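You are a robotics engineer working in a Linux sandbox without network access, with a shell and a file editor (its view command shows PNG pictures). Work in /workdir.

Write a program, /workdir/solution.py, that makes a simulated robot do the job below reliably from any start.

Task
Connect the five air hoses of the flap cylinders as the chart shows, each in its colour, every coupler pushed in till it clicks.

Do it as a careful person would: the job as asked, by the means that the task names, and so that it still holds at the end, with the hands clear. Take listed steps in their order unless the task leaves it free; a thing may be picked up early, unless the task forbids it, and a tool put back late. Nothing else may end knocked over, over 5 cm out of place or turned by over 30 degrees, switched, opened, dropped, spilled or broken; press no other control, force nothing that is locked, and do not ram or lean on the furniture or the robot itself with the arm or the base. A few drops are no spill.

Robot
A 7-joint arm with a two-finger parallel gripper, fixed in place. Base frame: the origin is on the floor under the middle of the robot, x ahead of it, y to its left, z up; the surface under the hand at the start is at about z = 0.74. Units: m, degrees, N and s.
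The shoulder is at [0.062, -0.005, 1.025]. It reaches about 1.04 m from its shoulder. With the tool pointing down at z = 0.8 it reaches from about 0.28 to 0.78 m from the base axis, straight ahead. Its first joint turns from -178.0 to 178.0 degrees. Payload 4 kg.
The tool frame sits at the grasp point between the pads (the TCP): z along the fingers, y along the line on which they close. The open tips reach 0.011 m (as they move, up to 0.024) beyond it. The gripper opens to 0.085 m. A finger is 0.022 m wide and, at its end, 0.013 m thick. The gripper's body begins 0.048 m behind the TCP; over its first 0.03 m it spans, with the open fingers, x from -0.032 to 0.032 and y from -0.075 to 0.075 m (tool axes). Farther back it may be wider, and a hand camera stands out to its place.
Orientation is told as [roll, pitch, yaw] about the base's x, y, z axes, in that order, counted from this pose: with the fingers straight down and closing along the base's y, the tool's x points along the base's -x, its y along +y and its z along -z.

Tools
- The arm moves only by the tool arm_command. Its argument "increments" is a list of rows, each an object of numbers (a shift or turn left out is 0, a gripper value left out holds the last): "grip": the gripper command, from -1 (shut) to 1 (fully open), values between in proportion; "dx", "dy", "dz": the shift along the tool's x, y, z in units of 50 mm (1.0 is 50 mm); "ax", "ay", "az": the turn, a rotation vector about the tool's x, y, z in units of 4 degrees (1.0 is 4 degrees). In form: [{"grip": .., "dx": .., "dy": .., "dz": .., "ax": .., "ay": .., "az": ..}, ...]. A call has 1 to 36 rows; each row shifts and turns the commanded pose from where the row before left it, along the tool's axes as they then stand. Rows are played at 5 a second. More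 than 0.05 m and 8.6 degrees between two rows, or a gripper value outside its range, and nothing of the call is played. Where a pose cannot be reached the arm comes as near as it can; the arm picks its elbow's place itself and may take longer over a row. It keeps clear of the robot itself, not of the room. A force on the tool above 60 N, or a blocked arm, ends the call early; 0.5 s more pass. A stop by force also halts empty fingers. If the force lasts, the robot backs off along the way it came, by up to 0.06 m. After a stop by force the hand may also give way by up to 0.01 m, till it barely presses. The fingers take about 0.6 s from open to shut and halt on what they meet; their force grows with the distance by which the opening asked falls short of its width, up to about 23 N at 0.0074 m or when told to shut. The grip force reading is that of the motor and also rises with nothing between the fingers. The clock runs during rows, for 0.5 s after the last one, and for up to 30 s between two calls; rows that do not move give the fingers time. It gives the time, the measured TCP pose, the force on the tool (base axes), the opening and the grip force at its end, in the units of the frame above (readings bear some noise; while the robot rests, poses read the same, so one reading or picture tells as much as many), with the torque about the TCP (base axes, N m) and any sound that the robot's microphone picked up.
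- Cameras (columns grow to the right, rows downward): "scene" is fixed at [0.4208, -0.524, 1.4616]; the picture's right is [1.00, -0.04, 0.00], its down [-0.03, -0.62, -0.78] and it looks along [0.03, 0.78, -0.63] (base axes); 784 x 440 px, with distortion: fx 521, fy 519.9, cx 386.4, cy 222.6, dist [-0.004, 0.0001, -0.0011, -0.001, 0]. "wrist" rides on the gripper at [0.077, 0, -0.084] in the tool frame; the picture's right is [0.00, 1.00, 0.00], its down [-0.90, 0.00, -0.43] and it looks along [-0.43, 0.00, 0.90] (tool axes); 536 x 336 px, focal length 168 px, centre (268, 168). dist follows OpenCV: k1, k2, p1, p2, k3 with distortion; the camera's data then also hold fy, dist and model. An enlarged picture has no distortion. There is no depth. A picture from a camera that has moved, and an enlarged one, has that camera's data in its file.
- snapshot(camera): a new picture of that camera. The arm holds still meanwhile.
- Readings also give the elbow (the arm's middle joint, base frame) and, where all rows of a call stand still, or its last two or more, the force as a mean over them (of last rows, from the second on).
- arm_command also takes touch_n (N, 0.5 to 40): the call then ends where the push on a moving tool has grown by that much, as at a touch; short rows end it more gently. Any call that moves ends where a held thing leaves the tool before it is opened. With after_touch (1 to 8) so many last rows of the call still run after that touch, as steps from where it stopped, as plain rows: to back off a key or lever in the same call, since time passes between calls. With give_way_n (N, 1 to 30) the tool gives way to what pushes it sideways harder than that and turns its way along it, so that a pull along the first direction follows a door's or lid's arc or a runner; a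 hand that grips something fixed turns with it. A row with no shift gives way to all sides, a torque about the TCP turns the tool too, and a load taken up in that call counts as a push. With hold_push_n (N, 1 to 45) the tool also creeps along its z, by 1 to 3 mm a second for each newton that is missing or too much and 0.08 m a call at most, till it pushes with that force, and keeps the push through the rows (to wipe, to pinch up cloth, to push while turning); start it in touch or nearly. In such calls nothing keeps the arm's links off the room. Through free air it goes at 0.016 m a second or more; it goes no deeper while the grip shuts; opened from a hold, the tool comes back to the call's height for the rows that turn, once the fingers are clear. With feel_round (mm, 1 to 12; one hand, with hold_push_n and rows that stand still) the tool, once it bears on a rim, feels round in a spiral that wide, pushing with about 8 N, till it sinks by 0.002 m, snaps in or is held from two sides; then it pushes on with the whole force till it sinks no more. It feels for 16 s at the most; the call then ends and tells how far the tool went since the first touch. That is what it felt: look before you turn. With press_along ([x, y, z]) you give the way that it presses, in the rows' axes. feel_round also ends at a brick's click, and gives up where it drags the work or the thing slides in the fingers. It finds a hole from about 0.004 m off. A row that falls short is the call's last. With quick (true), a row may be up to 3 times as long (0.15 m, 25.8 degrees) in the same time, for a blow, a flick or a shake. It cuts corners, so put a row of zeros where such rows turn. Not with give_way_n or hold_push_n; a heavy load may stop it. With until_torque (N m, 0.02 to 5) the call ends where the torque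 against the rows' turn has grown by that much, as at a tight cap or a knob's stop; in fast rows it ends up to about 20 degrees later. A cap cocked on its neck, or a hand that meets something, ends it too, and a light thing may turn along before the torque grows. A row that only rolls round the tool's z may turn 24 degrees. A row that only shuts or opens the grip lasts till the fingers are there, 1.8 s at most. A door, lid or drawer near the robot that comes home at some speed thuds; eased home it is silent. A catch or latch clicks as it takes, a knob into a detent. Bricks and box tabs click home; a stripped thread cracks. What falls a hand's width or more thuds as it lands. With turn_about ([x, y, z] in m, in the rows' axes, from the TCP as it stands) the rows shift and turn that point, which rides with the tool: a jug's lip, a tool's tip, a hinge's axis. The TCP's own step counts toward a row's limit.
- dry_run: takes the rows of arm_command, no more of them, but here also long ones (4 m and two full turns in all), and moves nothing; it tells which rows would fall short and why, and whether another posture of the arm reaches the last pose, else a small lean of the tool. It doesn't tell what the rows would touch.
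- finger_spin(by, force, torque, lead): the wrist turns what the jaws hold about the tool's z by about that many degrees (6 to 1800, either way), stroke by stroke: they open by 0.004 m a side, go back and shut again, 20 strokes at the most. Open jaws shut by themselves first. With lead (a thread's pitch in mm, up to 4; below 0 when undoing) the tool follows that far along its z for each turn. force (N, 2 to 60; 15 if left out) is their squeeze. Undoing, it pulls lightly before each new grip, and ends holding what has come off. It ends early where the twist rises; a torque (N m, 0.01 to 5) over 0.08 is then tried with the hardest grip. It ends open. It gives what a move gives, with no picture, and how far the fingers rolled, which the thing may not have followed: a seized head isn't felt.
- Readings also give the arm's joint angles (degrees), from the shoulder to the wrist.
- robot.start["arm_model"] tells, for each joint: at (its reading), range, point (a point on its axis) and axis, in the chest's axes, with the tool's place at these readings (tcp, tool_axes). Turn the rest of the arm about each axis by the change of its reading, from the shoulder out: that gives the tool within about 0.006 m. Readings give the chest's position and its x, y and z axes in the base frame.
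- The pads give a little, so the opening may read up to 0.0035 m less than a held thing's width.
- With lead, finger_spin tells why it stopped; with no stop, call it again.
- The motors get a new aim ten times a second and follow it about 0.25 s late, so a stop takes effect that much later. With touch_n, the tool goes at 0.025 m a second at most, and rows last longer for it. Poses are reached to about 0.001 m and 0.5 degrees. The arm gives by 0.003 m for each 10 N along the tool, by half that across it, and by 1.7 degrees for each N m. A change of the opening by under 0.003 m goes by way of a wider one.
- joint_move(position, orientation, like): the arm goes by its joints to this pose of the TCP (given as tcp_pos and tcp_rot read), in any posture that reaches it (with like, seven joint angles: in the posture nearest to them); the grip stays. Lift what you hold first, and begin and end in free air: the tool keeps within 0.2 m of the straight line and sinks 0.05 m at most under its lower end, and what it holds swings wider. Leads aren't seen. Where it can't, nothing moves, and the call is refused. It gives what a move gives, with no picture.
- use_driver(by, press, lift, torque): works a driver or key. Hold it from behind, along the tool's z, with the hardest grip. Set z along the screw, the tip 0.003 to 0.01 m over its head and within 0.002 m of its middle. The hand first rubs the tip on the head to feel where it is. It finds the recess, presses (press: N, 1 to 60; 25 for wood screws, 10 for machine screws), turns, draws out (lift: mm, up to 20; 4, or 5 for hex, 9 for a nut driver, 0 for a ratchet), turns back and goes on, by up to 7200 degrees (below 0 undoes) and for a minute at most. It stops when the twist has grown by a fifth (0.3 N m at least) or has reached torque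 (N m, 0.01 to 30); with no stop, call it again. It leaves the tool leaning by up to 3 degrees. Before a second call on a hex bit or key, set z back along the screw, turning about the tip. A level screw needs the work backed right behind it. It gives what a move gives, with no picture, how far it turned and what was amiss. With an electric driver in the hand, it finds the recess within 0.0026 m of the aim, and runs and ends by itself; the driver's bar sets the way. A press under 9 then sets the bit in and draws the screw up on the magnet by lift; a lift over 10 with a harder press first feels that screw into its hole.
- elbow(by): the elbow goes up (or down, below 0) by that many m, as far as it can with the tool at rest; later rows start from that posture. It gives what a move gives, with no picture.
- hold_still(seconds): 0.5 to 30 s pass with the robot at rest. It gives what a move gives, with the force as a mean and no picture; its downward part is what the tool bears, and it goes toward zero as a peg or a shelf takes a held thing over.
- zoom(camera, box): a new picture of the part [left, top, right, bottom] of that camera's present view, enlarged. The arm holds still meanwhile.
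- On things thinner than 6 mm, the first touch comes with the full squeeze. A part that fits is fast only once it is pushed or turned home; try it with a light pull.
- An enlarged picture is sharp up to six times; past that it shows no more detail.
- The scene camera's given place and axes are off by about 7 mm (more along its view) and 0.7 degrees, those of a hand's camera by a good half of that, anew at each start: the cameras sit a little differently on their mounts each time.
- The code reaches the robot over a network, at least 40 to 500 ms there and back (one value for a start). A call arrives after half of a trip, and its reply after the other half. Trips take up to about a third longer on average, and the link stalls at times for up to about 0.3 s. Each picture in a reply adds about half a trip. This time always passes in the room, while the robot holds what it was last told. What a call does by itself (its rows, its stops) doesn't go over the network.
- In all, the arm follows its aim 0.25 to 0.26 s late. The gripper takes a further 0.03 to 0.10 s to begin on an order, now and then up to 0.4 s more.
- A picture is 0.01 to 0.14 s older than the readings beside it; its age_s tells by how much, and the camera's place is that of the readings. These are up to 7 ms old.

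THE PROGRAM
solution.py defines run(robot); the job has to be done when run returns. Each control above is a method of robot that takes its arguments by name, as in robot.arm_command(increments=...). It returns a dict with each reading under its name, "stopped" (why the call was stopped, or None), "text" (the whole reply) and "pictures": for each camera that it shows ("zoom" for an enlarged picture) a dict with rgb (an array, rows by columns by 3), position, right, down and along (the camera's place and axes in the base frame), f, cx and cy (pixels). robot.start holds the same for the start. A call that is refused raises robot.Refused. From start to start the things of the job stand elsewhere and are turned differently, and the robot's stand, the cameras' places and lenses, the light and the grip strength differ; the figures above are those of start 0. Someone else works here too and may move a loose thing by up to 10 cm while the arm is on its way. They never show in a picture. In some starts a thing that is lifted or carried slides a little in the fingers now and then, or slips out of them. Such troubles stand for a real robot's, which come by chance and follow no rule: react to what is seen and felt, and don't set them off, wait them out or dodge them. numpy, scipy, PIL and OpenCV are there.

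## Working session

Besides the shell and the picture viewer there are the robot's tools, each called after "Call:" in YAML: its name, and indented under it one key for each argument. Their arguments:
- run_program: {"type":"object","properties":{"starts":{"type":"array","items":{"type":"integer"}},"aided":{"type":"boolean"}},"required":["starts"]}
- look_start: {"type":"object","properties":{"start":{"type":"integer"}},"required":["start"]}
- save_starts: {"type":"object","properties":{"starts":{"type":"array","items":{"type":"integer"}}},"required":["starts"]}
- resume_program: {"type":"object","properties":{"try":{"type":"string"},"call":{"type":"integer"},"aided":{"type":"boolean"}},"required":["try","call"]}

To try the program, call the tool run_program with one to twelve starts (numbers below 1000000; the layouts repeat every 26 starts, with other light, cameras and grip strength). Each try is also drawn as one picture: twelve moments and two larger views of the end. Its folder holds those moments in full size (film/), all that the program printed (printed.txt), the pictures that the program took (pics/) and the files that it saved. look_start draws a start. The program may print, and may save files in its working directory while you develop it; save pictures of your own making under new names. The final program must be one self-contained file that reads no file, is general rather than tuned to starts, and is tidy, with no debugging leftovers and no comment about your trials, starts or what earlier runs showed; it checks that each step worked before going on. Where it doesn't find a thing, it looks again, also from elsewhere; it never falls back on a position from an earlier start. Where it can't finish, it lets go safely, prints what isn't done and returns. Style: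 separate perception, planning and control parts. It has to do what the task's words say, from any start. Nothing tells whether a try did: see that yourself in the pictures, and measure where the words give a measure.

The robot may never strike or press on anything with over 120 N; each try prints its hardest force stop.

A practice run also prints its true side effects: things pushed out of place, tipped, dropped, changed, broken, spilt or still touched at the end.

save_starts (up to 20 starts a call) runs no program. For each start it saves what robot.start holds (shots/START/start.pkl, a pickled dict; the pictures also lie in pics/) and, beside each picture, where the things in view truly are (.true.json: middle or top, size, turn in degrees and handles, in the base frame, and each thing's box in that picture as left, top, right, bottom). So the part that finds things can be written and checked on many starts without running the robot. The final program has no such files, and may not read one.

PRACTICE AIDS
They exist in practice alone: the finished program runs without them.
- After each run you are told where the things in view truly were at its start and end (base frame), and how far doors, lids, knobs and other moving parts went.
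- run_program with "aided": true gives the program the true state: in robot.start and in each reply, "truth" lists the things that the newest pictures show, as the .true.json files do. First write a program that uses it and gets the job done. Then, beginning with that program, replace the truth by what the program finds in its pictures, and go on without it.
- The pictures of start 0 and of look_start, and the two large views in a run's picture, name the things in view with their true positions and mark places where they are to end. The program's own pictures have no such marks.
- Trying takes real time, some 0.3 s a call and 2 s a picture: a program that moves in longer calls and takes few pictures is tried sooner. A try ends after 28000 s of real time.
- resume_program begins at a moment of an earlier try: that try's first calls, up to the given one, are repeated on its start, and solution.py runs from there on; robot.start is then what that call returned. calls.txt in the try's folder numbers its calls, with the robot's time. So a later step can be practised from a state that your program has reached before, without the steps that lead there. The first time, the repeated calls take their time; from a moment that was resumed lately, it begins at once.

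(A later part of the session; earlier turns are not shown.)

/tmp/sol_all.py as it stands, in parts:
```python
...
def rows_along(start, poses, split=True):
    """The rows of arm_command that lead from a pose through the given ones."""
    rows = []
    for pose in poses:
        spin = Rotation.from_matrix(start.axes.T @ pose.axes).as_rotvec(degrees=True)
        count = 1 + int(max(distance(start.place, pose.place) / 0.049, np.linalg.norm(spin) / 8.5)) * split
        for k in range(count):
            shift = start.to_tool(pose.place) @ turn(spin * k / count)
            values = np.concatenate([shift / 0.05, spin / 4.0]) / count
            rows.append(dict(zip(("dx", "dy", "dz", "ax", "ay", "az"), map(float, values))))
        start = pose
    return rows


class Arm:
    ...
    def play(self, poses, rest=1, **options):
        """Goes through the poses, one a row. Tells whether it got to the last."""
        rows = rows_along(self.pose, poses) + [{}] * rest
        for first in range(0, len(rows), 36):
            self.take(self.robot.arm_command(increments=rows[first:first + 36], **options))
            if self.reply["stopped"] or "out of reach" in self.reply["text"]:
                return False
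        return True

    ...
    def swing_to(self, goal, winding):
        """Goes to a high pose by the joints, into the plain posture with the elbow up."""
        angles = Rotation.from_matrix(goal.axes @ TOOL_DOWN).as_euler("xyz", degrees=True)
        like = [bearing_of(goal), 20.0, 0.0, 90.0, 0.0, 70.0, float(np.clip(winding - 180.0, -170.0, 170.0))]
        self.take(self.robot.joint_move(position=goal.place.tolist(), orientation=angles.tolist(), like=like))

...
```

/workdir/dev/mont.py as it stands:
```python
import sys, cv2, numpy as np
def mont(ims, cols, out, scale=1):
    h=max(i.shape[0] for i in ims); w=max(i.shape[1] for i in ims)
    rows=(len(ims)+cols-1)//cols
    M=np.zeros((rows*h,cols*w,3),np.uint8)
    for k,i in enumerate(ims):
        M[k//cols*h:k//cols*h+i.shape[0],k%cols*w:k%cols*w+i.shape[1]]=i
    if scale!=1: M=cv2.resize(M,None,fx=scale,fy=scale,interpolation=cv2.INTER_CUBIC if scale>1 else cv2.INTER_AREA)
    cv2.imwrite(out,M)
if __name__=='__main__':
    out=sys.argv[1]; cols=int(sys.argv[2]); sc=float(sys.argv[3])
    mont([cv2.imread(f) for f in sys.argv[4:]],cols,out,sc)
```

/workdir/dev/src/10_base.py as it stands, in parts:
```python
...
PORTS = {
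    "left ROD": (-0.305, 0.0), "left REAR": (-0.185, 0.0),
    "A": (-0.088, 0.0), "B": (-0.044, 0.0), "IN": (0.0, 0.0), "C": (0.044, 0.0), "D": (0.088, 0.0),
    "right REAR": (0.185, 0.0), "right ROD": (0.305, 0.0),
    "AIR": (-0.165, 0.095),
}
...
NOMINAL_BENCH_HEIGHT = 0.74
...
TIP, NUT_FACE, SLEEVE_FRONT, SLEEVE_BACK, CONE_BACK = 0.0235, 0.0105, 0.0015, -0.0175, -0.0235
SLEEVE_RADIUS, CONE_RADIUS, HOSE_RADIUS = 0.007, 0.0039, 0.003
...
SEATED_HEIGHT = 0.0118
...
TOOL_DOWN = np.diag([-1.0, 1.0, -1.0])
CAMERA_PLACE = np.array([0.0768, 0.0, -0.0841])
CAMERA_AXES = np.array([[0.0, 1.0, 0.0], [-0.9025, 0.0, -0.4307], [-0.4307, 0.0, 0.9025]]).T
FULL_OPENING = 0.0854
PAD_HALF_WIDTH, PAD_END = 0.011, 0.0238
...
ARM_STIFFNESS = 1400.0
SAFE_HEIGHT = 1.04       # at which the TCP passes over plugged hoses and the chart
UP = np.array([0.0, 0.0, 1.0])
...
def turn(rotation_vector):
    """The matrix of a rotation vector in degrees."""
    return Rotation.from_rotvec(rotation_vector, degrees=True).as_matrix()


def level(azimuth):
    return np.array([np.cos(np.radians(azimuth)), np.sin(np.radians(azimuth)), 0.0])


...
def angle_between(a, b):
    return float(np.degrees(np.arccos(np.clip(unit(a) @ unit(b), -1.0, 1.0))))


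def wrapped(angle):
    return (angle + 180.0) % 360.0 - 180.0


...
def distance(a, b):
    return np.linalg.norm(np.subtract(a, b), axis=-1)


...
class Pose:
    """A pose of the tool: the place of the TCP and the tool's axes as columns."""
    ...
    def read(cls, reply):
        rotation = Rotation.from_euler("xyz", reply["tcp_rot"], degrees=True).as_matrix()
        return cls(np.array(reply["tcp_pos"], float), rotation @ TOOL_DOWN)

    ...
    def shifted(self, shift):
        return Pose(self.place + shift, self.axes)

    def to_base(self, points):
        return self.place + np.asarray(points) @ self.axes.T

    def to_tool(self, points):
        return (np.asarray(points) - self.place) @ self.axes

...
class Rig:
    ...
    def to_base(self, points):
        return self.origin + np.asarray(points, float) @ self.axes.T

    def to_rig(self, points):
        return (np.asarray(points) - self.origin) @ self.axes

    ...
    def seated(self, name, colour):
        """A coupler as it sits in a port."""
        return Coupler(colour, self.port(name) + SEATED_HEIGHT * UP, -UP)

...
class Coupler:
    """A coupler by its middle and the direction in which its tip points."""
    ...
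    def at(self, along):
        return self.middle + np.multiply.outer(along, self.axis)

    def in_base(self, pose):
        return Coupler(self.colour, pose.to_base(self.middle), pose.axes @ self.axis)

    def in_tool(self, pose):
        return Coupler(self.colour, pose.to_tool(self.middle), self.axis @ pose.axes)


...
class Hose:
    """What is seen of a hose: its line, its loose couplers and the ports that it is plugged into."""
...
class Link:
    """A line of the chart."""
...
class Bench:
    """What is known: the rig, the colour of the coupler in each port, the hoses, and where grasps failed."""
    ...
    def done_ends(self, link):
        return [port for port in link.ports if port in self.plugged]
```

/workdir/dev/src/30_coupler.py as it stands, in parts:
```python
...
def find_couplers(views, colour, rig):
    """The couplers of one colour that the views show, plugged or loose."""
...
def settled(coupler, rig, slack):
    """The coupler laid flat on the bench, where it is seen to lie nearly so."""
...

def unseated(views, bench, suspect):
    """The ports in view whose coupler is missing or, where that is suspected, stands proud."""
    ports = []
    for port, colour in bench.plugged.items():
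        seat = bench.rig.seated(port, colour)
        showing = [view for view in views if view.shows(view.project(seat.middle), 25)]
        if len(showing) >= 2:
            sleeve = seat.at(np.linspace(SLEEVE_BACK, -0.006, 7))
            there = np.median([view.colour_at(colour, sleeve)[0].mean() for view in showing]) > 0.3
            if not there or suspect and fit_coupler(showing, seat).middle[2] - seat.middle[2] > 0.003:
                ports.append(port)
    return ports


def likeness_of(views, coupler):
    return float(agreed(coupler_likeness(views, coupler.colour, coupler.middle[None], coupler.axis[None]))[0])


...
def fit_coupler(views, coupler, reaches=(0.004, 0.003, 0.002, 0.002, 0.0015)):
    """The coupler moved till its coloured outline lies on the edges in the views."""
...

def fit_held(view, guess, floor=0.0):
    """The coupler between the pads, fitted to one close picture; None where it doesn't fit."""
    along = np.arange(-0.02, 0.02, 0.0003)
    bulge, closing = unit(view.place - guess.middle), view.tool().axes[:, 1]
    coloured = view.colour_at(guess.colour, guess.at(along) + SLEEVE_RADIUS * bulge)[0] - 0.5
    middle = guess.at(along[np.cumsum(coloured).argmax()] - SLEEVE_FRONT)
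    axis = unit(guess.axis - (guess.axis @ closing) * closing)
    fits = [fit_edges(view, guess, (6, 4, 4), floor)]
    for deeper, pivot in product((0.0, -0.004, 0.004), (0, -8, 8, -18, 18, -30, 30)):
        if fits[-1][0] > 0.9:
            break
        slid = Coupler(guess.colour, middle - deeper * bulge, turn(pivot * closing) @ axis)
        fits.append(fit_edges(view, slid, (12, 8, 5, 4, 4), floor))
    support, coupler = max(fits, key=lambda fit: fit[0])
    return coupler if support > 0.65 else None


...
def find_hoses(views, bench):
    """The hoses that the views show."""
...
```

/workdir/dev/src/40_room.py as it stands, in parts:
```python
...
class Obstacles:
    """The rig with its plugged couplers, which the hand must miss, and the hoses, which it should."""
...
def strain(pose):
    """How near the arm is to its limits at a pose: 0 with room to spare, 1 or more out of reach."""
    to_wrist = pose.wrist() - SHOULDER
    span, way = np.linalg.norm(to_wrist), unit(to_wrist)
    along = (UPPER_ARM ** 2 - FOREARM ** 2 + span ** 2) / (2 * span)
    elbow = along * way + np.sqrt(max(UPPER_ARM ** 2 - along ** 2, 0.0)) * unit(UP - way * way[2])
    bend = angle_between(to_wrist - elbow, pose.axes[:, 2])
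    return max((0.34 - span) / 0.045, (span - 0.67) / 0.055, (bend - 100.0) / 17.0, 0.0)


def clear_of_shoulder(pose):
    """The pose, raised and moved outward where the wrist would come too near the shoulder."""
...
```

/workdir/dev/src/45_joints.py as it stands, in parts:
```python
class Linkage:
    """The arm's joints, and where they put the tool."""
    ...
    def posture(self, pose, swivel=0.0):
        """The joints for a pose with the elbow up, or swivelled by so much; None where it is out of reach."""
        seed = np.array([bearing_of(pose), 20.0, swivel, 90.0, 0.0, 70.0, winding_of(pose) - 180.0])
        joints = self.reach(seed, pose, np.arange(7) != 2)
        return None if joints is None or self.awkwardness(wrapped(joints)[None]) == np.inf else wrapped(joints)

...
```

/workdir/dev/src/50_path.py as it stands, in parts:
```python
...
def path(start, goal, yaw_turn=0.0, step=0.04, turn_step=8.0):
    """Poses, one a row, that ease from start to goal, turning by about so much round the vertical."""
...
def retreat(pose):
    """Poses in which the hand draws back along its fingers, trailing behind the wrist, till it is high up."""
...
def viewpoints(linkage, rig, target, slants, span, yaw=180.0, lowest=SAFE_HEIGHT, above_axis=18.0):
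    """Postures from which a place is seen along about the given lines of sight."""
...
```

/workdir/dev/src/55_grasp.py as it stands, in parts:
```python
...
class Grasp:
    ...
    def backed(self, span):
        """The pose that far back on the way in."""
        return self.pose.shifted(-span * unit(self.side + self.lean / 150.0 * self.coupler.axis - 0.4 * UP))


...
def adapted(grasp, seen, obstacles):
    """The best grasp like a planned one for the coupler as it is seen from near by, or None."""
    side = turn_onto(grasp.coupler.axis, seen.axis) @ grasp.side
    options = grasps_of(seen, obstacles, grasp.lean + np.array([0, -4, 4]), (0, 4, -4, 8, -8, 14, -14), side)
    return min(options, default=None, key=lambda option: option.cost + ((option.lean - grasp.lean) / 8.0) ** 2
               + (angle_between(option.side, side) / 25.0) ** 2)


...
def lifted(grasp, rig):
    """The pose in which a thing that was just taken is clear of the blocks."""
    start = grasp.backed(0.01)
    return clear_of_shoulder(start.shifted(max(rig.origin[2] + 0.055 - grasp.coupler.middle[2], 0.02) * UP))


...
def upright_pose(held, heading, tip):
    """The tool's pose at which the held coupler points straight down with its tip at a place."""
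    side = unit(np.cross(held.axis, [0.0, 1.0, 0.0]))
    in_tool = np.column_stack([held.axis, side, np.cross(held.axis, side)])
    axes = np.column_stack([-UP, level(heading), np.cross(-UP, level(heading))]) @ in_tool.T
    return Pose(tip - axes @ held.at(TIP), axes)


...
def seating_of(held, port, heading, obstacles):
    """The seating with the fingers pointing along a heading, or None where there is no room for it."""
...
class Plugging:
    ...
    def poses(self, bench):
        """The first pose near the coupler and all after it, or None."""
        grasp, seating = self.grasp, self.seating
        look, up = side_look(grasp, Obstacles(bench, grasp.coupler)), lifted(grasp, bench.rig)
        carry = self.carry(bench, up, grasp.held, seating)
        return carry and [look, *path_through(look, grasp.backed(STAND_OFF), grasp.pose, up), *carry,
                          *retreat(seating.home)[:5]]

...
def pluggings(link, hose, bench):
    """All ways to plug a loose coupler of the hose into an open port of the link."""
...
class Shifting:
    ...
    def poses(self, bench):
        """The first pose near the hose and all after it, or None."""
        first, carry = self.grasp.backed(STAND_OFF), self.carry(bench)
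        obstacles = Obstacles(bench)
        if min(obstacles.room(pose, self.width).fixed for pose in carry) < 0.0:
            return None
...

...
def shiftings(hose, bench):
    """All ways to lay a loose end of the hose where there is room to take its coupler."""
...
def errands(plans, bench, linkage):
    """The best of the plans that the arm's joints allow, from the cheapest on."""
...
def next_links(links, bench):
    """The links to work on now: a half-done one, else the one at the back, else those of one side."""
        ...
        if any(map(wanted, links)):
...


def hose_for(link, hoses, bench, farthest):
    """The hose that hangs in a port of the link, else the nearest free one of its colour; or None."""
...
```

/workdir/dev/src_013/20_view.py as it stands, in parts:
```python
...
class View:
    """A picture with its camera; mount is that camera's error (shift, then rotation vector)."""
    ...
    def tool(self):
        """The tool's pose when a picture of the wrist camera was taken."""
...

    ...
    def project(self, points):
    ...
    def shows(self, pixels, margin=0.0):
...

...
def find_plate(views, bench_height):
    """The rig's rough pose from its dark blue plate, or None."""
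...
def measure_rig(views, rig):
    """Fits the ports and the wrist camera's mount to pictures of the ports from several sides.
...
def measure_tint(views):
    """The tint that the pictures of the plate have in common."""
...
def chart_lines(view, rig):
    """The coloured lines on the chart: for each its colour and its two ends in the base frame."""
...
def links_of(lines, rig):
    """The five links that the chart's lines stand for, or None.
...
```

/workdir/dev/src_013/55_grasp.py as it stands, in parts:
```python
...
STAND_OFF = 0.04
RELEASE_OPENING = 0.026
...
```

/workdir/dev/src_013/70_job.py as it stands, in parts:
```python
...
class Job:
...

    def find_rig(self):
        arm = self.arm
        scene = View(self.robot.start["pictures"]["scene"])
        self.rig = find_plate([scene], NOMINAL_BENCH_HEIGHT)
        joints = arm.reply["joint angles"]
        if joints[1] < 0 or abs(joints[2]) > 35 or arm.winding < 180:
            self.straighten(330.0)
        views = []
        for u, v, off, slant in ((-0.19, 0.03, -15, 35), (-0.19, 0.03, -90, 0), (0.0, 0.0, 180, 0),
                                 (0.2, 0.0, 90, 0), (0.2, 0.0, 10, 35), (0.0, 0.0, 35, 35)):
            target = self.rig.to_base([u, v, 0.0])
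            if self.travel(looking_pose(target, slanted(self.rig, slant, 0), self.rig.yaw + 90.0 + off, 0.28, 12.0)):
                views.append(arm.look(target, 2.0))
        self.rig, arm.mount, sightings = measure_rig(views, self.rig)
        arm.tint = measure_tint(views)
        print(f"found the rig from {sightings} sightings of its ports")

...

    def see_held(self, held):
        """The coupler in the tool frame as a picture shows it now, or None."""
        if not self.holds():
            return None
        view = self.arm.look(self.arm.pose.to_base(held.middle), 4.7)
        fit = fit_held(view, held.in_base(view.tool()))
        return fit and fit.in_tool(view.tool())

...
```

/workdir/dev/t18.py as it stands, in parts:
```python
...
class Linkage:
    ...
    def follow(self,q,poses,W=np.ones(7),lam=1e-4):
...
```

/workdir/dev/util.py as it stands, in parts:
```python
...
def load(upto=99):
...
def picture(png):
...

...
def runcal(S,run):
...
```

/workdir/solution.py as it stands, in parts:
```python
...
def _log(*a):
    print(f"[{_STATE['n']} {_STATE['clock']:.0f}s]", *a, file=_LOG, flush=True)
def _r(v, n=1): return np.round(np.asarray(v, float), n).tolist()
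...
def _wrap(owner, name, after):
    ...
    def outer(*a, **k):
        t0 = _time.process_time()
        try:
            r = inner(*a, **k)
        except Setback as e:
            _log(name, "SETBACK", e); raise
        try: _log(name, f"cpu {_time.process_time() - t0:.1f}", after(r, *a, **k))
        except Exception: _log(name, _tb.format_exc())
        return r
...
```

```bash
cd /workdir/dev; cat > src/60_arm.py <<'E'
# ======================================================================================
# Control: the arm
# ======================================================================================

class Setback(Exception):
    """A step didn't work and may be tried anew."""


def rows_along(start, poses, split=True):
    """The rows of arm_command that lead from a pose through the given ones."""
    rows = []
    for pose in poses:
        spin = Rotation.from_matrix(start.axes.T @ pose.axes).as_rotvec(degrees=True)
        count = 1 + int(max(distance(start.place, pose.place) / 0.049, np.linalg.norm(spin) / 8.5)) * split
        for k in range(count):
            shift = start.to_tool(pose.place) @ turn(spin * k / count)
            values = np.concatenate([shift / 0.05, spin / 4.0]) / count
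            rows.append(dict(zip(("dx", "dy", "dz", "ax", "ay", "az"), map(float, values))))
        start = pose
    return rows


class Arm:
    """Moves the robot, takes its pictures and keeps its last readings and what it has heard."""

    def __init__(self, robot):
        self.robot, self.linkage = robot, Linkage(robot.start)
        self.mount, self.tint = np.zeros(6), None
        self.clicks = self.pops = 0
        self.reply = robot.start

    def call(self, control, **arguments):
        reply = getattr(self.robot, control)(**arguments)
        heard = " ".join(line for line in reply["text"].splitlines() if line.startswith("heard"))
        self.clicks += heard.count("snap") + heard.count("click")
        self.pops += heard.count("pop")
        if "tcp_pos" in reply:
            self.reply = reply
        return reply

    @property
    def pose(self):
        return Pose.read(self.reply)

    @property
    def opening(self):
        return self.reply["opening"]

    @property
    def upward_force(self):
        return self.reply["force"][2]

    def holds(self, width):
        return abs(self.opening - width + 0.0005) < 0.003

    def set_opening(self, width):
        self.call("arm_command", increments=[{"grip": float(np.clip(2 * width / FULL_OPENING - 1, -1.0, 1.0))}])

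    def play(self, poses, **options):
        """Goes through the poses, one a row. Tells whether it got to the last."""
        rows = rows_along(self.pose, poses) + [{}]
        for first in range(0, len(rows), 36):
            reply = self.call("arm_command", increments=rows[first:first + 36], **options)
            if reply["stopped"] or "out of reach" in reply["text"]:
                return False
        return True

    def go(self, goal, step=0.02, turn_step=6.0):
        return self.play(path(self.pose, goal, step=step, turn_step=turn_step))

    def align(self, point, goal, within):
        """Shifts the hand till the readings put a point of the tool frame at a goal near by."""
        for gain in (0.8, 0.6, 0.6):
            lacking = goal - self.pose.to_base(point)
            if np.linalg.norm(lacking * [1, 1, 0.4]) > within:
                self.play([self.pose.shifted(gain * lacking)])

    def creep(self, shift, force, step=0.002):
        """Goes straight by a shift. Tells whether a push of that force stopped it."""
        count = int(np.ceil(np.linalg.norm(shift) / step))
        self.play([self.pose.shifted(shift * k / count) for k in range(1, count + 1)], touch_n=force)
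        return bool(self.reply["stopped"])

    def can_follow(self, poses):
        """Whether the arm can go through the poses from where it is."""
        picked = [poses[k] for k in np.unique(np.linspace(0, len(poses) - 1, 36).round().astype(int))]
        try:
            return "short" not in self.call("dry_run", increments=rows_along(self.pose, picked, split=False))["text"]
        except self.robot.Refused:
            return False

    def withdraw(self):
        """Draws the hand back from the things and up."""
        if self.pose.place[2] < SAFE_HEIGHT - 0.01:
            self.play(retreat(self.pose)[1:])
        for _ in range(2):
            if self.pose.place[2] < SAFE_HEIGHT - 0.01:
                self.go(clear_of_shoulder(self.pose.shifted((SAFE_HEIGHT - self.pose.place[2]) * UP)))

    def swing_to(self, posture, splits=3):
        """Goes by the joints, in free air, into a posture. Tells whether it got there."""
        goal = self.linkage.place(posture)[0]
        angles = Rotation.from_matrix(goal.axes @ TOOL_DOWN).as_euler("xyz", degrees=True)
        try:
            return not self.call("joint_move", position=goal.place.tolist(), orientation=angles.tolist(),
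                                 like=posture.tolist())["stopped"]
        except self.robot.Refused:
            halfway = self.linkage.halfway(np.array(self.reply["joint angles"]), posture)
            return splits > 0 and self.swing_to(halfway, splits - 1) and self.swing_to(posture, splits - 1)

    def look(self, point, zoom):
        """A picture of the wrist camera, enlarged around a point."""
        right, down, along = (self.pose.axes @ CAMERA_AXES).T
        camera = View({**self.robot.start["pictures"]["wrist"], "position": self.pose.to_base(CAMERA_PLACE),
                       "right": right, "down": down, "along": along}, self.mount)
        size = np.array([camera.width, camera.height])
        half = np.ceil(size / zoom / 2)
        middle = np.clip(camera.project(point).round(), half, size - half)
        box = [int(k) for k in (*(middle - half), *(middle + half))]
        return View(self.call("zoom", camera="wrist", box=box)["pictures"]["zoom"], self.mount, self.tint)

    def views_of(self, rig, target, slants, span, zoom, **options):
        """Pictures of a place in the rig's frame along several lines of sight."""
        target = rig.to_base(target)
        postures = viewpoints(self.linkage, rig, target, slants, span, **options)
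        return [self.look(target, zoom) for posture in postures if self.swing_to(posture)]


E
cat > src/65_scout.py <<'E'
# ======================================================================================
# Control: looking about
# ======================================================================================

# For measuring the rig: where to look (u, v), with which yaw and at which slant.
RIG_LOOKS = ((-0.19, 0.03, -35, 35), (-0.19, 0.03, -90, 0), (0.0, 0.0, 180, 0),
             (0.2, 0.0, 90, 0), (0.2, 0.0, 10, 35), (0.0, 0.0, 45, 35))
SURVEY_SLANTS = (((16, 20), (16, -20), (-16, 0)), ((30, 0), (0, -22), (0, 22)))


def rough_rigs(arm):
    """Rough poses of the rig: from the first pictures, then from new ones with the arm elsewhere."""
    yield find_plate([View(arm.robot.start["pictures"]["scene"])], NOMINAL_BENCH_HEIGHT)
    for bearing in (45.0, 0.0, 90.0, -45.0):
        if arm.swing_to(np.array([bearing, -5.0, 0.0, 90.0, 0.0, 70.0, 0.0])):
            for camera in ("scene", "wrist"):
                yield find_plate([View(arm.call("snapshot", camera=camera)["pictures"][camera])], NOMINAL_BENCH_HEIGHT)


def find_rig(arm):
    """The rig, measured together with the wrist camera's mount and tint; or None."""
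    for rough in filter(None, rough_rigs(arm)):
        views = [view for u, v, yaw, slant in RIG_LOOKS for view in arm.views_of(
            rough, [u, v, 0.0], [(slant, 0)], 0.28, 2.0, yaw=yaw, lowest=0.96, above_axis=12.0)]
        rig, mount, sightings = measure_rig(views, rough) if len(views) > 2 else (None, None, 0)
        if sightings >= 15:
            arm.mount, arm.tint = mount, measure_tint(views)
            print(f"found the rig from {sightings} sightings of its ports")
            return rig
    return None


def find_links(arm, rig):
    """The links of the chart, or none; where they aren't clear, it looks again at what it saw of them."""
    u = 0.08
    for slant, zoom, elsewhere in (((45, 0), 1.6, -0.2), ((40, 10), 1.9, 0.3), ((52, -10), 1.4, 0.0), ((35, 0), 2.1, 0.0)):
        for view in arm.views_of(rig, [u, 0.2, 0.09], [slant], 0.5, zoom):
            lines = chart_lines(view, rig)
            if links := links_of(lines, rig):
                print("the chart shows: " + "; ".join(map(str, links)))
                return links
            u = np.mean([rig.to_rig(ends)[:, 0] for _, ends in lines]) if lines else elsewhere
    return []


def survey(arm, bench, place, slants):
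    """Looks at a part of the bench and renews what is known of the hoses. Gives those that it saw."""
    views = arm.views_of(bench.rig, [*place, -0.01], slants, 0.44, 1.7)
    found = find_hoses(views, bench) if len(views) > 1 else []
    bench.hoses = found + [hose for hose in bench.hoses
                           if np.mean(sum(view.shows(view.project(hose.line)) for view in views) >= 2) < 0.3]
    return found


def search(arm, bench, links):
    """The hose for each link that has one in sight. Looks again, also elsewhere, till one shows a loose coupler."""
    side, done = np.sign(links[0].middle), bench.done_ends(links[0])
    home = (0.4 * PORTS[done[0]][0] + 0.6 * links[0].middle, -0.08) if done else (0.21 * side, -0.12)
    looks = [(home, 0, 0.22), (home, 1, 0.22), ((-0.21 * side, -0.12), 0, 1.0), ((0.1 * side, -0.05), 1, 1.0)]
    picks = {}
    for place, slants, farthest in looks:
        for hose in picks.values():
            place = bench.rig.to_rig(hose.line[[0, -1]]).mean(axis=0)[:2]
        found = survey(arm, bench, place, SURVEY_SLANTS[slants])
        picks = {link: hose for link in links if (hose := hose_for(link, found, bench, farthest))}
        if any(hose.loose or slants and len(hose.line) > 30 for hose in picks.values()):
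            break
    return picks


def inspect(arm, bench):
    """Looks at the plugged ports, and counts those as open again whose coupler isn't home."""
    for u in (-0.17, 0.17):
        views = arm.views_of(bench.rig, [u, 0.0, 0.02], ((15, 0), (35, 20), (35, -20)), 0.42, 2.4)
        for port in unseated(views, bench, suspect=arm.pops > 0):
            print(f"the coupler in {port} has come out")
            del bench.plugged[port]
    arm.pops = 0


E
cat > src/70_hand.py <<'E'
# ======================================================================================
# Control: handling couplers and hoses
# ======================================================================================

# Where the tip is set down, try by try: ahead of the port's middle and to its left.
ENTRY_OFFSETS = 0.001 * np.array([(0, 0), (0, 0), (1.3, 0), (-1.3, 0), (0, 1.2), (0, -1.2), (2.6, 0), (-2.6, 0)])


class Hand:
    """Carries out errands."""

    def __init__(self, arm, bench):
        self.arm, self.bench = arm, bench

    def begin(self, choices):
        """Comes down for the first of the errands that the arm can follow. Gives its plan, or None."""
        arm = self.arm
        for errand in choices[:4]:
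            if arm.swing_to(errand.posture) and arm.can_follow(errand.way_down + errand.onward):
                arm.set_opening(errand.plan.grasp.opening)
                if not arm.play(errand.way_down):
                    raise Setback("the arm was stopped on its way down")
                return errand.plan
        return None

    def close_on(self, grasp, width):
        """Goes in from the stand-off and shuts the fingers on a thing of that width."""
        arm = self.arm
        if abs(grasp.opening - arm.opening) > 0.003:
            arm.set_opening(grasp.opening)
        arm.go(grasp.backed(0.018), 0.012, 4.0)
        if not arm.creep(grasp.pose.place - arm.pose.place, 4.0, 0.004):
            arm.align(np.zeros(3), grasp.pose.place, 0.0008)
        if distance(arm.pose.place, grasp.pose.place) < 0.0035:
            arm.set_opening(0.0)
            if arm.holds(width):
                return
            arm.set_opening(grasp.opening)
        arm.go(grasp.backed(STAND_OFF), 0.015)
        raise Setback("the fingers didn't get hold")

    def sight(self, grasp):
        """The coupler as two close pictures show it, the second from the stand-off."""
        arm, coupler, rig = self.arm, grasp.coupler, self.bench.rig
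        views = [arm.look(coupler.middle, 3.5)]
        arm.go(grasp.backed(STAND_OFF), 0.025)
        views.append(arm.look(coupler.middle, 4.0))
        seen = fit_coupler(views, coupler)
        if likeness_of(views, seen) < 0.75:
            near = [other for other in find_couplers(views, coupler.colour, rig)
                    if distance(other.middle, coupler.middle) < 0.015 and angle_between(other.axis, coupler.axis) < 35]
            if not near:
                raise Setback("the coupler isn't where it was seen")
            seen = near[0]
        return settled(seen, rig, 0.0015)

    def see_held(self, held, floor=0.0):
        """The coupler in the tool frame as a new picture shows it, if that is clear; None if it has slipped out."""
        if not self.arm.holds(2 * SLEEVE_RADIUS):
            return None
        view = self.arm.look(self.arm.pose.to_base(held.middle), 4.7)
        fit = fit_held(view, held.in_base(view.tool()), floor)
        return held if fit is None else fit.in_tool(view.tool())

    def tip_depth(self, held, port):
        return self.bench.rig.port(port)[2] - self.arm.pose.to_base(held.at(TIP))[2]

    def push(self, way, forces):
        """Pushes down by a way, with rising force. Tells whether it clicked."""
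        arm, clicks, goal = self.arm, self.arm.clicks, self.arm.pose.place[2] - way
        for force in forces:
            give = max(force - arm.upward_force, 2.0) / ARM_STIFFNESS
            arm.creep(-(max(arm.pose.place[2] - goal, 0.0) + give) * UP, 30.0)
            if arm.clicks > clicks:
                return True
        return False

    def push_from_behind(self, held, port):
        """For a coupler that slides in the pads: grips the hose behind it and pushes against its cone."""
        arm = self.arm
        lacking, cone = TIP - SEATED_HEIGHT - self.tip_depth(held, port), arm.pose.to_base(held.at(CONE_BACK))
        arm.set_opening(0.022)
        arm.go(arm.pose.shifted((cone[2] - arm.pose.to_base([PAD_HALF_WIDTH, 0.0, PAD_END])[2] + 0.001) * UP), 0.008)
        arm.set_opening(0.0)
        return arm.holds(2 * HOSE_RADIUS) and self.push(max(lacking, 0.0), (20.0, 26.0, 30.0, 30.0))

    def insert(self, held, seating):
        """Sets the nipple into the port and pushes it home. Tells whether it clicked."""
        arm, port, mouth = self.arm, seating.port, self.bench.rig.port(seating.port)
        for ahead, aside in ENTRY_OFFSETS:
            held = self.see_held(held)
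            if held is None or seating_of(held, port, seating.heading, Obstacles(self.bench)) is None:
                return False
            aim, clicks = mouth + ahead * level(seating.heading) + aside * level(seating.heading + 90.0), arm.clicks
            arm.go(upright_pose(held, seating.heading, aim + 0.004 * UP), 0.006, 3.0)
            arm.align(held.at(TIP), aim + 0.0025 * UP, 0.0006)
            arm.creep((self.tip_depth(held, port) - 0.0065) * UP, 6.0, 0.0012)
            if self.tip_depth(held, port) > 0.0018:
                if arm.clicks > clicks or self.push(TIP - SEATED_HEIGHT - self.tip_depth(held, port), (16.0, 20.0, 24.0)):
                    return True
                held = self.see_held(held, mouth[2] + 0.001) or held
                if self.tip_depth(held, port) > 0.005 and held is not self.see_held(held, mouth[2] + 0.001):
                    return self.push_from_behind(held, port)
            arm.go(arm.pose.shifted((max(self.tip_depth(held, port), 0.0) + 0.014) * UP), 0.006)
        return False

    def lay_back(self, way):
        """Takes what the fingers still hold back along the way that it came, and lowers it to the bench."""
        arm = self.arm
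        if arm.opening > 0.002:
            nearest = int(np.argmin([distance(pose.place, arm.pose.place) for pose in way]))
            arm.play(path(arm.pose, way[nearest], step=0.015) + way[:nearest][::-1])
            arm.creep(-0.11 * UP, 3.0, 0.005)
        arm.set_opening(0.032)

    def plug(self, plan):
        """Takes the plan's coupler and plugs it in."""
        arm, bench, port = self.arm, self.bench, plan.seating.port
        grasp = adapted(plan.grasp, self.sight(plan.grasp), Obstacles(bench, plan.grasp.coupler))
        if grasp is None:
            raise Setback("there is no room for the fingers")
        self.close_on(grasp, 2 * SLEEVE_RADIUS)
        held, up = grasp.coupler.in_tool(arm.pose), lifted(grasp, bench.rig)
        arm.go(up)
        held = self.see_held(held)
        seating = held and seating_of(held, port, plan.seating.heading, Obstacles(bench))
        carry = seating and plan.carry(bench, arm.pose, held, seating)
        if not (carry and arm.can_follow(carry)):
            self.lay_back([up])
            raise Setback("the coupler can't be brought to its port as it is held")
        if not (arm.play(carry) and self.insert(held, seating)):
            self.lay_back([up, *carry])
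            raise Setback(f"the coupler didn't go into {port}")
        bench.plugged[port] = plan.link.colour
        arm.set_opening(RELEASE_OPENING)
        print(f"a {plan.link.colour} coupler clicked into {port}")

    def shift(self, plan):
        """Lays the end of the plan's hose out in the open."""
        arm = self.arm
        self.close_on(plan.grasp, plan.width)
        arm.play(plan.carry(self.bench))
        arm.creep(min(plan.goal.place[2] - arm.pose.place[2], -0.002) * UP, 3.0, 0.004)
        arm.set_opening(0.024)
        print(f"laid a {plan.hose.colour} hose out anew")

    def carry_out(self, choices):
        """Carries out the first of the errands that can be begun, and draws back. Tells whether there was one."""
        plan = None
        try:
            if plan := self.begin(choices):
                self.bench.mishaps.append(plan.grasp.coupler.middle)
                (self.plug if isinstance(plan, Plugging) else self.shift)(plan)
                self.bench.mishaps.pop()
        finally:
            if self.arm.opening < 0.016:
                self.arm.set_opening(RELEASE_OPENING)
            self.arm.withdraw()
        return plan is not None


E
cat > src/80_job.py <<'E'
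# ======================================================================================
# Control: the job
# ======================================================================================

POOR_PLAN = 6.0          # the cost above which a hose is first laid out anew
TRIES = (5, 9)           # how many steps may bring a link no further, in the first and the second round


def step(arm, bench, links, patient):
    """Plugs in one coupler of one of the links or, where none can be taken well, lays a hose out anew."""
    picks = search(arm, bench, links)
    if not picks:
        raise Setback(f"can't find the {links[0]}")
    hand = Hand(arm, bench)
    ways = errands([plan for link, hose in picks.items() for plan in pluggings(link, hose, bench)], bench, arm.linkage)
    good = [errand for errand in ways if errand.cost < POOR_PLAN or not patient]
    if hand.carry_out(good):
        return
    if hand.carry_out(errands([plan for hose in picks.values() for plan in shiftings(hose, bench)], bench, arm.linkage)):
        return
    if not hand.carry_out(ways[len(good):]):
        raise Setback(f"no way to take the {links[0]}")


def open_links(links, bench):
    return [link for link in links if len(bench.done_ends(link)) < 2]


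def connect(arm, bench, links):
    """Works on the links till all are seen to be done or the tries are used up."""
    fruitless = Counter()
    for tries in (*TRIES, TRIES[-1]):
        while due := next_links([link for link in open_links(links, bench) if fruitless[link] < tries], bench):
            count = len(bench.plugged)
            try:
                step(arm, bench, due, patient=fruitless[due[0]] % 3 < 2)
            except (Setback, arm.robot.Refused) as setback:
                print(setback)
            if arm.pops:
                inspect(arm, bench)
            if len(bench.plugged) <= count:
                fruitless.update(due)
        inspect(arm, bench)
        if not open_links(links, bench):
            return


def run(robot):
    arm = Arm(robot)
    arm.withdraw()
    rig = find_rig(arm)
    links = find_links(arm, rig) if rig else []
    if not links:
        print(f"not done: no hose is connected, as the {'chart' if rig else 'rig'} wasn't made out")
        return
    bench = Bench(rig)
    connect(arm, bench, links)
    left = open_links(links, bench)
    print("not done: " + "; ".join(map(str, left)) if left else "done: all five hoses are connected")
E
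cat > tail.py <<'E'


# ---- development logging ----
import pickle as _pickle, time as _time, traceback as _tb, sys as _sys
_LOG = open("log.txt", "w")
_STATE = {"n": 0, "truth": [], "clock": 0.0, "pic": 0, "step": 0}
def _log(*a):
    print(f"[{_STATE['n']} {_STATE['clock']:.0f}s]", *a, file=_LOG, flush=True)
def _r(v, n=1): return np.round(np.asarray(v, float), n).tolist()
class _Proxy:
    def __init__(self, robot):
        self._robot, self.start, self.Refused = robot, robot.start, robot.Refused
    def __getattr__(self, name):
        def call(**kw):
            try:
                r = getattr(self._robot, name)(**kw)
            except self._robot.Refused as e:
                _log("REFUSED", name, e); raise
            _STATE["n"] += 1
            _STATE["clock"] = r.get("clock", _STATE["clock"])
            if r.get("truth"): _STATE["truth"] = r["truth"]
            opts = {k: v for k, v in kw.items() if k != "increments"}
            extra = [l[:200] for l in r["text"].splitlines() if l.startswith(("heard", "stopped")) or "short" in l or "out of reach" in l]
            if name == "joint_move":
                off = np.abs(np.array(r["joint angles"]) - kw["like"]).max()
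                if off > 8: extra.append(f"OFF {_r(kw['like'], 0)}")
            if "tcp_pos" in r:
                _log("   .", name, len(kw.get("increments", [])), opts if name == "arm_command" else "", _r(r["tcp_pos"], 4), _r(r["tcp_rot"], 0), "F", _r(r["force"]), "op", r["opening"], "gf", r["grasp_force"], "j", _r(r["joint angles"], 0), r["stopped"] or "", *extra)
            else:
                _STATE["pic"] += name == "zoom"
                _log("   .", name, f"#{_STATE['pic'] - 1}" if name == "zoom" else "", *extra)
            return r
        return call
def _true_couplers():
    t = _STATE["truth"]
    t = t.get("things", t) if isinstance(t, dict) else t
    return [x for x in t if x.get("name") == "hose coupler"]
def _vs_truth(c):
    cs = _true_couplers()
    if not cs: return ""
    x = min(cs, key=lambda x: distance(x["centre"], c.middle))
    return f"err {_r(1000 * (c.middle - np.array(x['centre'])))} tilt {x.get('tilt')}/{angle_between(c.axis, -UP):.0f}"
def _wrap(owner, name, after):
    g = owner if isinstance(owner, dict) else None
    inner = g[name] if g else getattr(owner, name)
    def outer(*a, **k):
        t0 = _time.process_time()
        try:
            r = inner(*a, **k)
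        except Setback as e:
            if name == "step": _log("SETBACK", e)
            raise
        try:
            text = after(r, *a, **k)
            if text is not None: _log(name, f"cpu {_time.process_time() - t0:.1f}", text)
        except Exception: _log(name, "LOGFAIL", _tb.format_exc().splitlines()[-1])
        return r
    if g: g[name] = outer
    else: setattr(owner, name, outer)
def _hoses(rig, hs):
    return "".join(f"\n      {h.colour} n={len(h.line)} {h.ports} " + " | ".join(f"{_r(rig.to_rig(c.middle), 3)} ax {_r(c.axis @ rig.axes, 2)} {_vs_truth(c)}" for c in h.loose) for h in hs)
def _plan(rig, p):
    head = f"{p.link.colour}->{p.seating.port} hd {wrapped(p.seating.heading - rig.yaw - 90):.0f}" if isinstance(p, Plugging) else f"SHIFT {p.hose.colour} w {p.width} to {_r(rig.to_rig(p.goal.place), 2)}"
    return (f"{head} from {_r(rig.to_rig(p.grasp.coupler.middle), 3)} lean {p.grasp.lean:.0f} op {p.grasp.opening} "
            f"tilt {angle_between(p.grasp.pose.axes[:, 2], -UP):.0f} wind {p.winding:.0f} turn {p.yaw_turn:.0f} cost {p.cost:.1f} (g {p.grasp.cost:.1f})")
def _held(h): return "None" if h is None else f"{_r(h.middle * 1000, 2)} yaw/pivot {_r(np.degrees(np.arcsin(h.axis[1:])), 1)}"
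def _cal(rig, arm):
    _pickle.dump({"rig": (rig.origin, rig.yaw, rig.offsets), "mount": arm.mount, "tint": astuple(arm.tint)}, open("cal.pkl", "wb"))
    return f"{_r(rig.origin, 4)} {rig.yaw:.2f} mount {_r(arm.mount[:3] * 1000)} {_r(arm.mount[3:], 2)}"
def _survey(r, arm, bench, *a):
    _pickle.dump({"plugged": dict(bench.plugged), "mishaps": list(bench.mishaps), "pic": _STATE["pic"],
                  "hoses": [(h.colour, h.line, [(c.middle, c.axis) for c in h.loose], h.ports) for h in bench.hoses]}, open(f"bench_{_STATE['n']}.pkl", "wb"))
    return _hoses(bench.rig, r)
_G = globals()
_wrap(_G, "find_rig", lambda r, arm: _cal(r, arm))
_wrap(_G, "survey", _survey)
_wrap(_G, "step", lambda r, *a, **k: None)
_wrap(_G, "unseated", lambda r, views, bench, suspect: f"{r} " + " ".join(f"{1000 * (fit_coupler(views, bench.rig.seated(p, c)).middle - bench.rig.seated(p, c).middle)[2]:.1f}" for p, c in bench.plugged.items() if sum(v.shows(v.project(bench.rig.port(p)), 25) for v in views) > 1))
_wrap(_G, "errands", lambda r, plans, bench, *a: f"{len(plans)} plans, errands {[round(float(e.cost), 1) for e in r]}")
_wrap(_G, "fit_held", lambda r, *a: "UNCLEAR" if r is None else None)
_wrap(Hand, "begin", lambda r, hand, ch: r and _plan(hand.bench.rig, r) + f" #{[e.plan is r for e in ch].index(True)}")
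_wrap(Hand, "sight", lambda r, hand, g: f"moved {_r(1000 * (r.middle - g.coupler.middle))} {angle_between(r.axis, g.coupler.axis):.0f} deg {_vs_truth(r)}")
_wrap(Hand, "see_held", lambda r, hand, *a: _held(r) + " " + ("" if r is None else _vs_truth(r.in_base(hand.arm.pose))))
_wrap(Hand, "push", lambda r, *a: r)
_wrap(Hand, "insert", lambda r, *a: r)
_run = run
def run(robot):
    try:
        _run(_Proxy(robot))
    except Exception:
        open("crash.txt", "w").write(_tb.format_exc()); print('CRASH', _tb.format_exc().splitlines()[-1]); _log("CRASH")
E
cat > sm.sh <<'E'
#!/bin/bash
# step summary: plans, setbacks and oddities only
grep -a '^\[' /workdir/runs/$1/log.txt | grep -a 'begin\|SETBACK\|REFUSED\|CRASH\|UNCLEAR\|False\|None\|OFF\|short\|pop\|thud\|unseated\|LOGFAIL\|errands \[\]' | sed -E 's/ cpu [0-9.]+//; s/\.0([],])/\1/g; s/ +/ /g' | cut -c1-${2:-150}
E
cat >> util.py <<'E'
def runbench(S,run,n):
    rig,mount,tint=runcal(S,run); d=pickle.load(open(f'/workdir/runs/{run}/bench_{n}.pkl','rb'))
    hs=[S.Hose(c,l,[S.Coupler(c,m,a) for m,a in lo],p) for c,l,lo,p in d['hoses']]
    b=S.Bench(rig,d['plugged'],hs,d['mishaps']); b.pic=d['pic']; return b
def runviews(S,run,idx):
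    rig,mount,tint=runcal(S,run); fs=sorted(glob.glob(f'/workdir/runs/{run}/pics/*_zoom.png'),key=lambda f:int(os.path.basename(f).split('_')[0]))
    return [S.View(picture(fs[i]),mount,tint) for i in idx]
def linkage(S,st): return S.Linkage(pickle.load(open(f'/workdir/shots/{st%26}/start.pkl','rb')))
E
cat > t19.py <<'E'
from util import *
import time
S=load(); np.set_printoptions(suppress=True,linewidth=200)
for run,idx,pl,link in (('013_start12',(-6,-5,-4),{'IN':'red','AIR':'red','B':'blue','left REAR':'blue','left ROD':'yellow','A':'yellow','C':'yellow','right ROD':'yellow'},S.Link('blue',('D','right REAR'))),
   ('013_start18',(-6,-5,-4),{'IN':'red','AIR':'red','left ROD':'yellow','right REAR':'blue'},S.Link('blue',('D','right REAR'))),
   ('013_start0',(7,8,9),{},S.Link('red',('IN','AIR')))):
    rig=runcal(S,run)[0]; L=linkage(S,int(run.split('start')[1])); b=S.Bench(rig,pl)
    b.hoses=S.find_hoses(runviews(S,run,idx),b); h=S.hose_for(link,b.hoses,b,0.22)
    print(run,len(h.line),h.ports,len(h.loose))
    for f in (lambda:S.pluggings(link,h,b),lambda:S.shiftings(h,b)):
        t=time.time(); ps=f(); t1=time.time(); es=S.errands(ps,b,L); print(' ',len(ps),round(t1-t,1),round(time.time()-t1,1))
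        for e in es[:3]:
            p=e.plan; print('    ',round(e.cost,2),round(p.cost,2),round(p.grasp.cost,2),rig.to_rig(p.grasp.coupler.middle).round(3),p.grasp.lean,round(p.winding),round(p.yaw_turn),e.posture.round(),len(e.way_down),len(e.onward), rig.to_rig(p.goal.place).round(3) if hasattr(p,'goal') else p.seating.port)
for st,run in ((12,'013_start12'),(18,'013_start18'),(1,'013_start1'),(24,'013_start24')):
    rig=runcal(S,run)[0]; L=linkage(S,st); print(st,rig.to_rig(S.SHOULDER).round(2))
    t=time.time()
    print(' rig',[len(S.viewpoints(L,rig,rig.to_base([u,v,0]),[(sl,0)],0.28,yaw=yaw,lowest=0.96,above_axis=12.0)) for u,v,yaw,sl in S.RIG_LOOKS],round(time.time()-t,1))
    for u in (-0.21,0.21):
        t=time.time(); T=rig.to_base([u,-0.12,-0.01]); js=S.viewpoints(L,rig,T,S.SURVEY_SLANTS[0],0.44)
        print(' ',u,round(time.time()-t,1),[j.round().astype(int).tolist() for j in js],[(rig.to_rig(L.place(j)[0].to_base(S.CAMERA_PLACE))-rig.to_rig(T)).round(2).tolist() for j in js])
E
python3 t19.py
```

```text
013_start12 43 [] 2
  100 0.7 0.7
     3.08 2.97 1.77 [ 0.344 -0.079 -0.042] 45.0 120 -58 [ 11.  12.   0.  93.  18.  61. -64.] 13 45 right REAR
     3.52 3.38 1.77 [ 0.344 -0.079 -0.042] 45.0 120 -78 [ 11.  12.   0.  93.  18.  61. -64.] 13 47 right REAR
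     5.56 4.05 2.06 [-0.035 -0.079 -0.04 ] 45.0 321 53 [-32.  23. -35.  82.  -2.  79. 136.] 15 47 D
  43 1.2 0.2
     0.44 0.4 0.19 [-0.029 -0.079 -0.041] 20.0 101 0 [ 36.  12.   0.  91.   4.  74. -80.] 12 17 [-0.045 -0.139 -0.018]
     1.21 1.19 1.02 [ 0.338 -0.079 -0.042] 0.0 140 0 [ -6.  27.   0.  76.  -2.  57. -39.] 12 16 [ 0.333 -0.137 -0.022]
     1.21 1.19 1.01 [ 0.338 -0.079 -0.042] 0.0 320 0 [ -6.  23.   0.  77.  -2.  56. 141.] 13 16 [ 0.342 -0.137 -0.022]
013_start18 43 ['right REAR'] 0
  0 0.0 0.0
  96 0.5 0.2
     0.87 0.83 0.0 [-0.016 -0.065  0.001] 25.0 292 27 [ 60.  17.   0.  87.  17.  61. 104.] 12 19 [ 0.026 -0.158  0.02 ]
     1.13 1.03 0.0 [-0.    -0.053  0.026] 0.0 277 27 [69. 22.  0. 82. 26. 63. 90.] 14 18 [ 0.03  -0.139  0.037]
     1.27 0.92 0.01 [-0.009 -0.059  0.014] 0.0 99 27 [ 97.  24.  35.  87.  11.  59. -78.] 14 19 [ 0.024 -0.155  0.017]
013_start0 43 [] 2
  273 1.0 0.5
     2.75 2.48 0.14 [-0.098 -0.217 -0.042] 45.0 54 -38 [  88.   17.    0.   87.   15.   87. -136.] 13 45 IN
     2.94 2.66 0.14 [-0.098 -0.217 -0.042] 45.0 54 -58 [ 114.   18.   35.   87.    6.   85. -126.] 13 46 IN
     3.1 2.87 0.14 [-0.098 -0.217 -0.042] 45.0 54 -18 [  88.   17.    0.   87.   15.   87. -136.] 13 44 IN
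  113 2.0 0.1
     0.62 0.59 0.14 [-0.104 -0.217 -0.042] 0.0 81 0 [ 52.  13.   0.  89.  -0.  79. -99.] 12 17 [-0.147 -0.195 -0.024]
     0.62 0.59 0.14 [-0.104 -0.217 -0.042] 0.0 262 0 [51. 13.  0. 89.  0. 79. 82.] 12 17 [-0.138 -0.196 -0.024]
     0.66 0.63 0.14 [-0.146 -0.215 -0.044] 25.0 271 0 [ 39.  13.   0.  92. -10.  77.  95.] 12 16 [-0.172 -0.195 -0.022]
12 [-0.16 -0.51  0.23]
 rig [1, 1, 1, 1, 1, 1] 0.2
  -0.21 0.1 [[111, -1, 0, 110, 30, 81, -71], [-10, -14, 0, 121, -31, 78, 60], [51, 22, 0, 64, -1, 103, -6]] [[-0.15, -0.12, 0.4], [0.15, -0.12, 0.4], [0.0, 0.12, 0.42]]
  0.21 0.1 [[-39, -12, 0, 128, -41, 50, 131], [-43, 45, 0, 53, -34, 103, 105], [-3, 34, 0, 44, -3, 103, 67]] [[-0.15, -0.19, 0.37], [0.15, -0.19, 0.37], [-0.0, 0.05, 0.44]]
18 [-0.06 -0.66  0.24]
 rig [1, 1, 1, 1, 1, 1] 0.2
  -0.21 0.1 [[100, 0, 0, 115, 38, 58, -73], [-5, -1, 0, 129, -52, 67, 73], [47, 27, 0, 58, -12, 93, -4]] [[-0.06, -0.19, 0.39], [0.24, -0.2, 0.36], [0.09, 0.04, 0.43]]
  0.21 0.1 [[92, 7, 0, 128, 59, 71, -75], [-10, -1, 0, 115, -34, 48, 74], [45, 27, 0, 66, 24, 86, 2]] [[-0.35, -0.18, 0.34], [-0.03, -0.19, 0.39], [-0.18, 0.04, 0.4]]
1 [-0.01 -0.56  0.24]
 rig [1, 1, 1, 1, 1, 1] 0.2
  -0.21 0.1 [[106, 4, 0, 100, 25, 73, -66], [8, -8, 0, 128, -43, 67, 53], [52, 30, 0, 53, -13, 103, -11]] [[-0.06, -0.12, 0.42], [0.23, -0.12, 0.36], [0.09, 0.12, 0.41]]
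  0.21 0.1 [[78, -9, 0, 129, 44, 65, -50], [-17, 5, 0, 98, -25, 74, 67], [36, 31, 0, 53, 13, 103, 13]] [[-0.23, -0.12, 0.36], [0.06, -0.12, 0.42], [-0.09, 0.12, 0.41]]
24 [-0.11 -0.51  0.24]
 rig [1, 1, 1, 1, 1, 1] 0.2
  -0.21 0.1 [[104, -12, 0, 114, 25, 74, -64], [-18, -2, 0, 123, -36, 81, 71], [41, 22, 0, 67, -11, 101, 1]] [[-0.06, -0.12, 0.42], [0.23, -0.12, 0.36], [0.09, 0.12, 0.41]]
  0.21 0.1 [[78, 1, 0, 125, 46, 74, -48], [-6, 5, 0, 90, -8, 74, 54], [40, 39, 0, 50, 26, 106, 13]] [[-0.32, -0.05, 0.33], [-0.03, -0.05, 0.44], [-0.17, 0.19, 0.36]]
```

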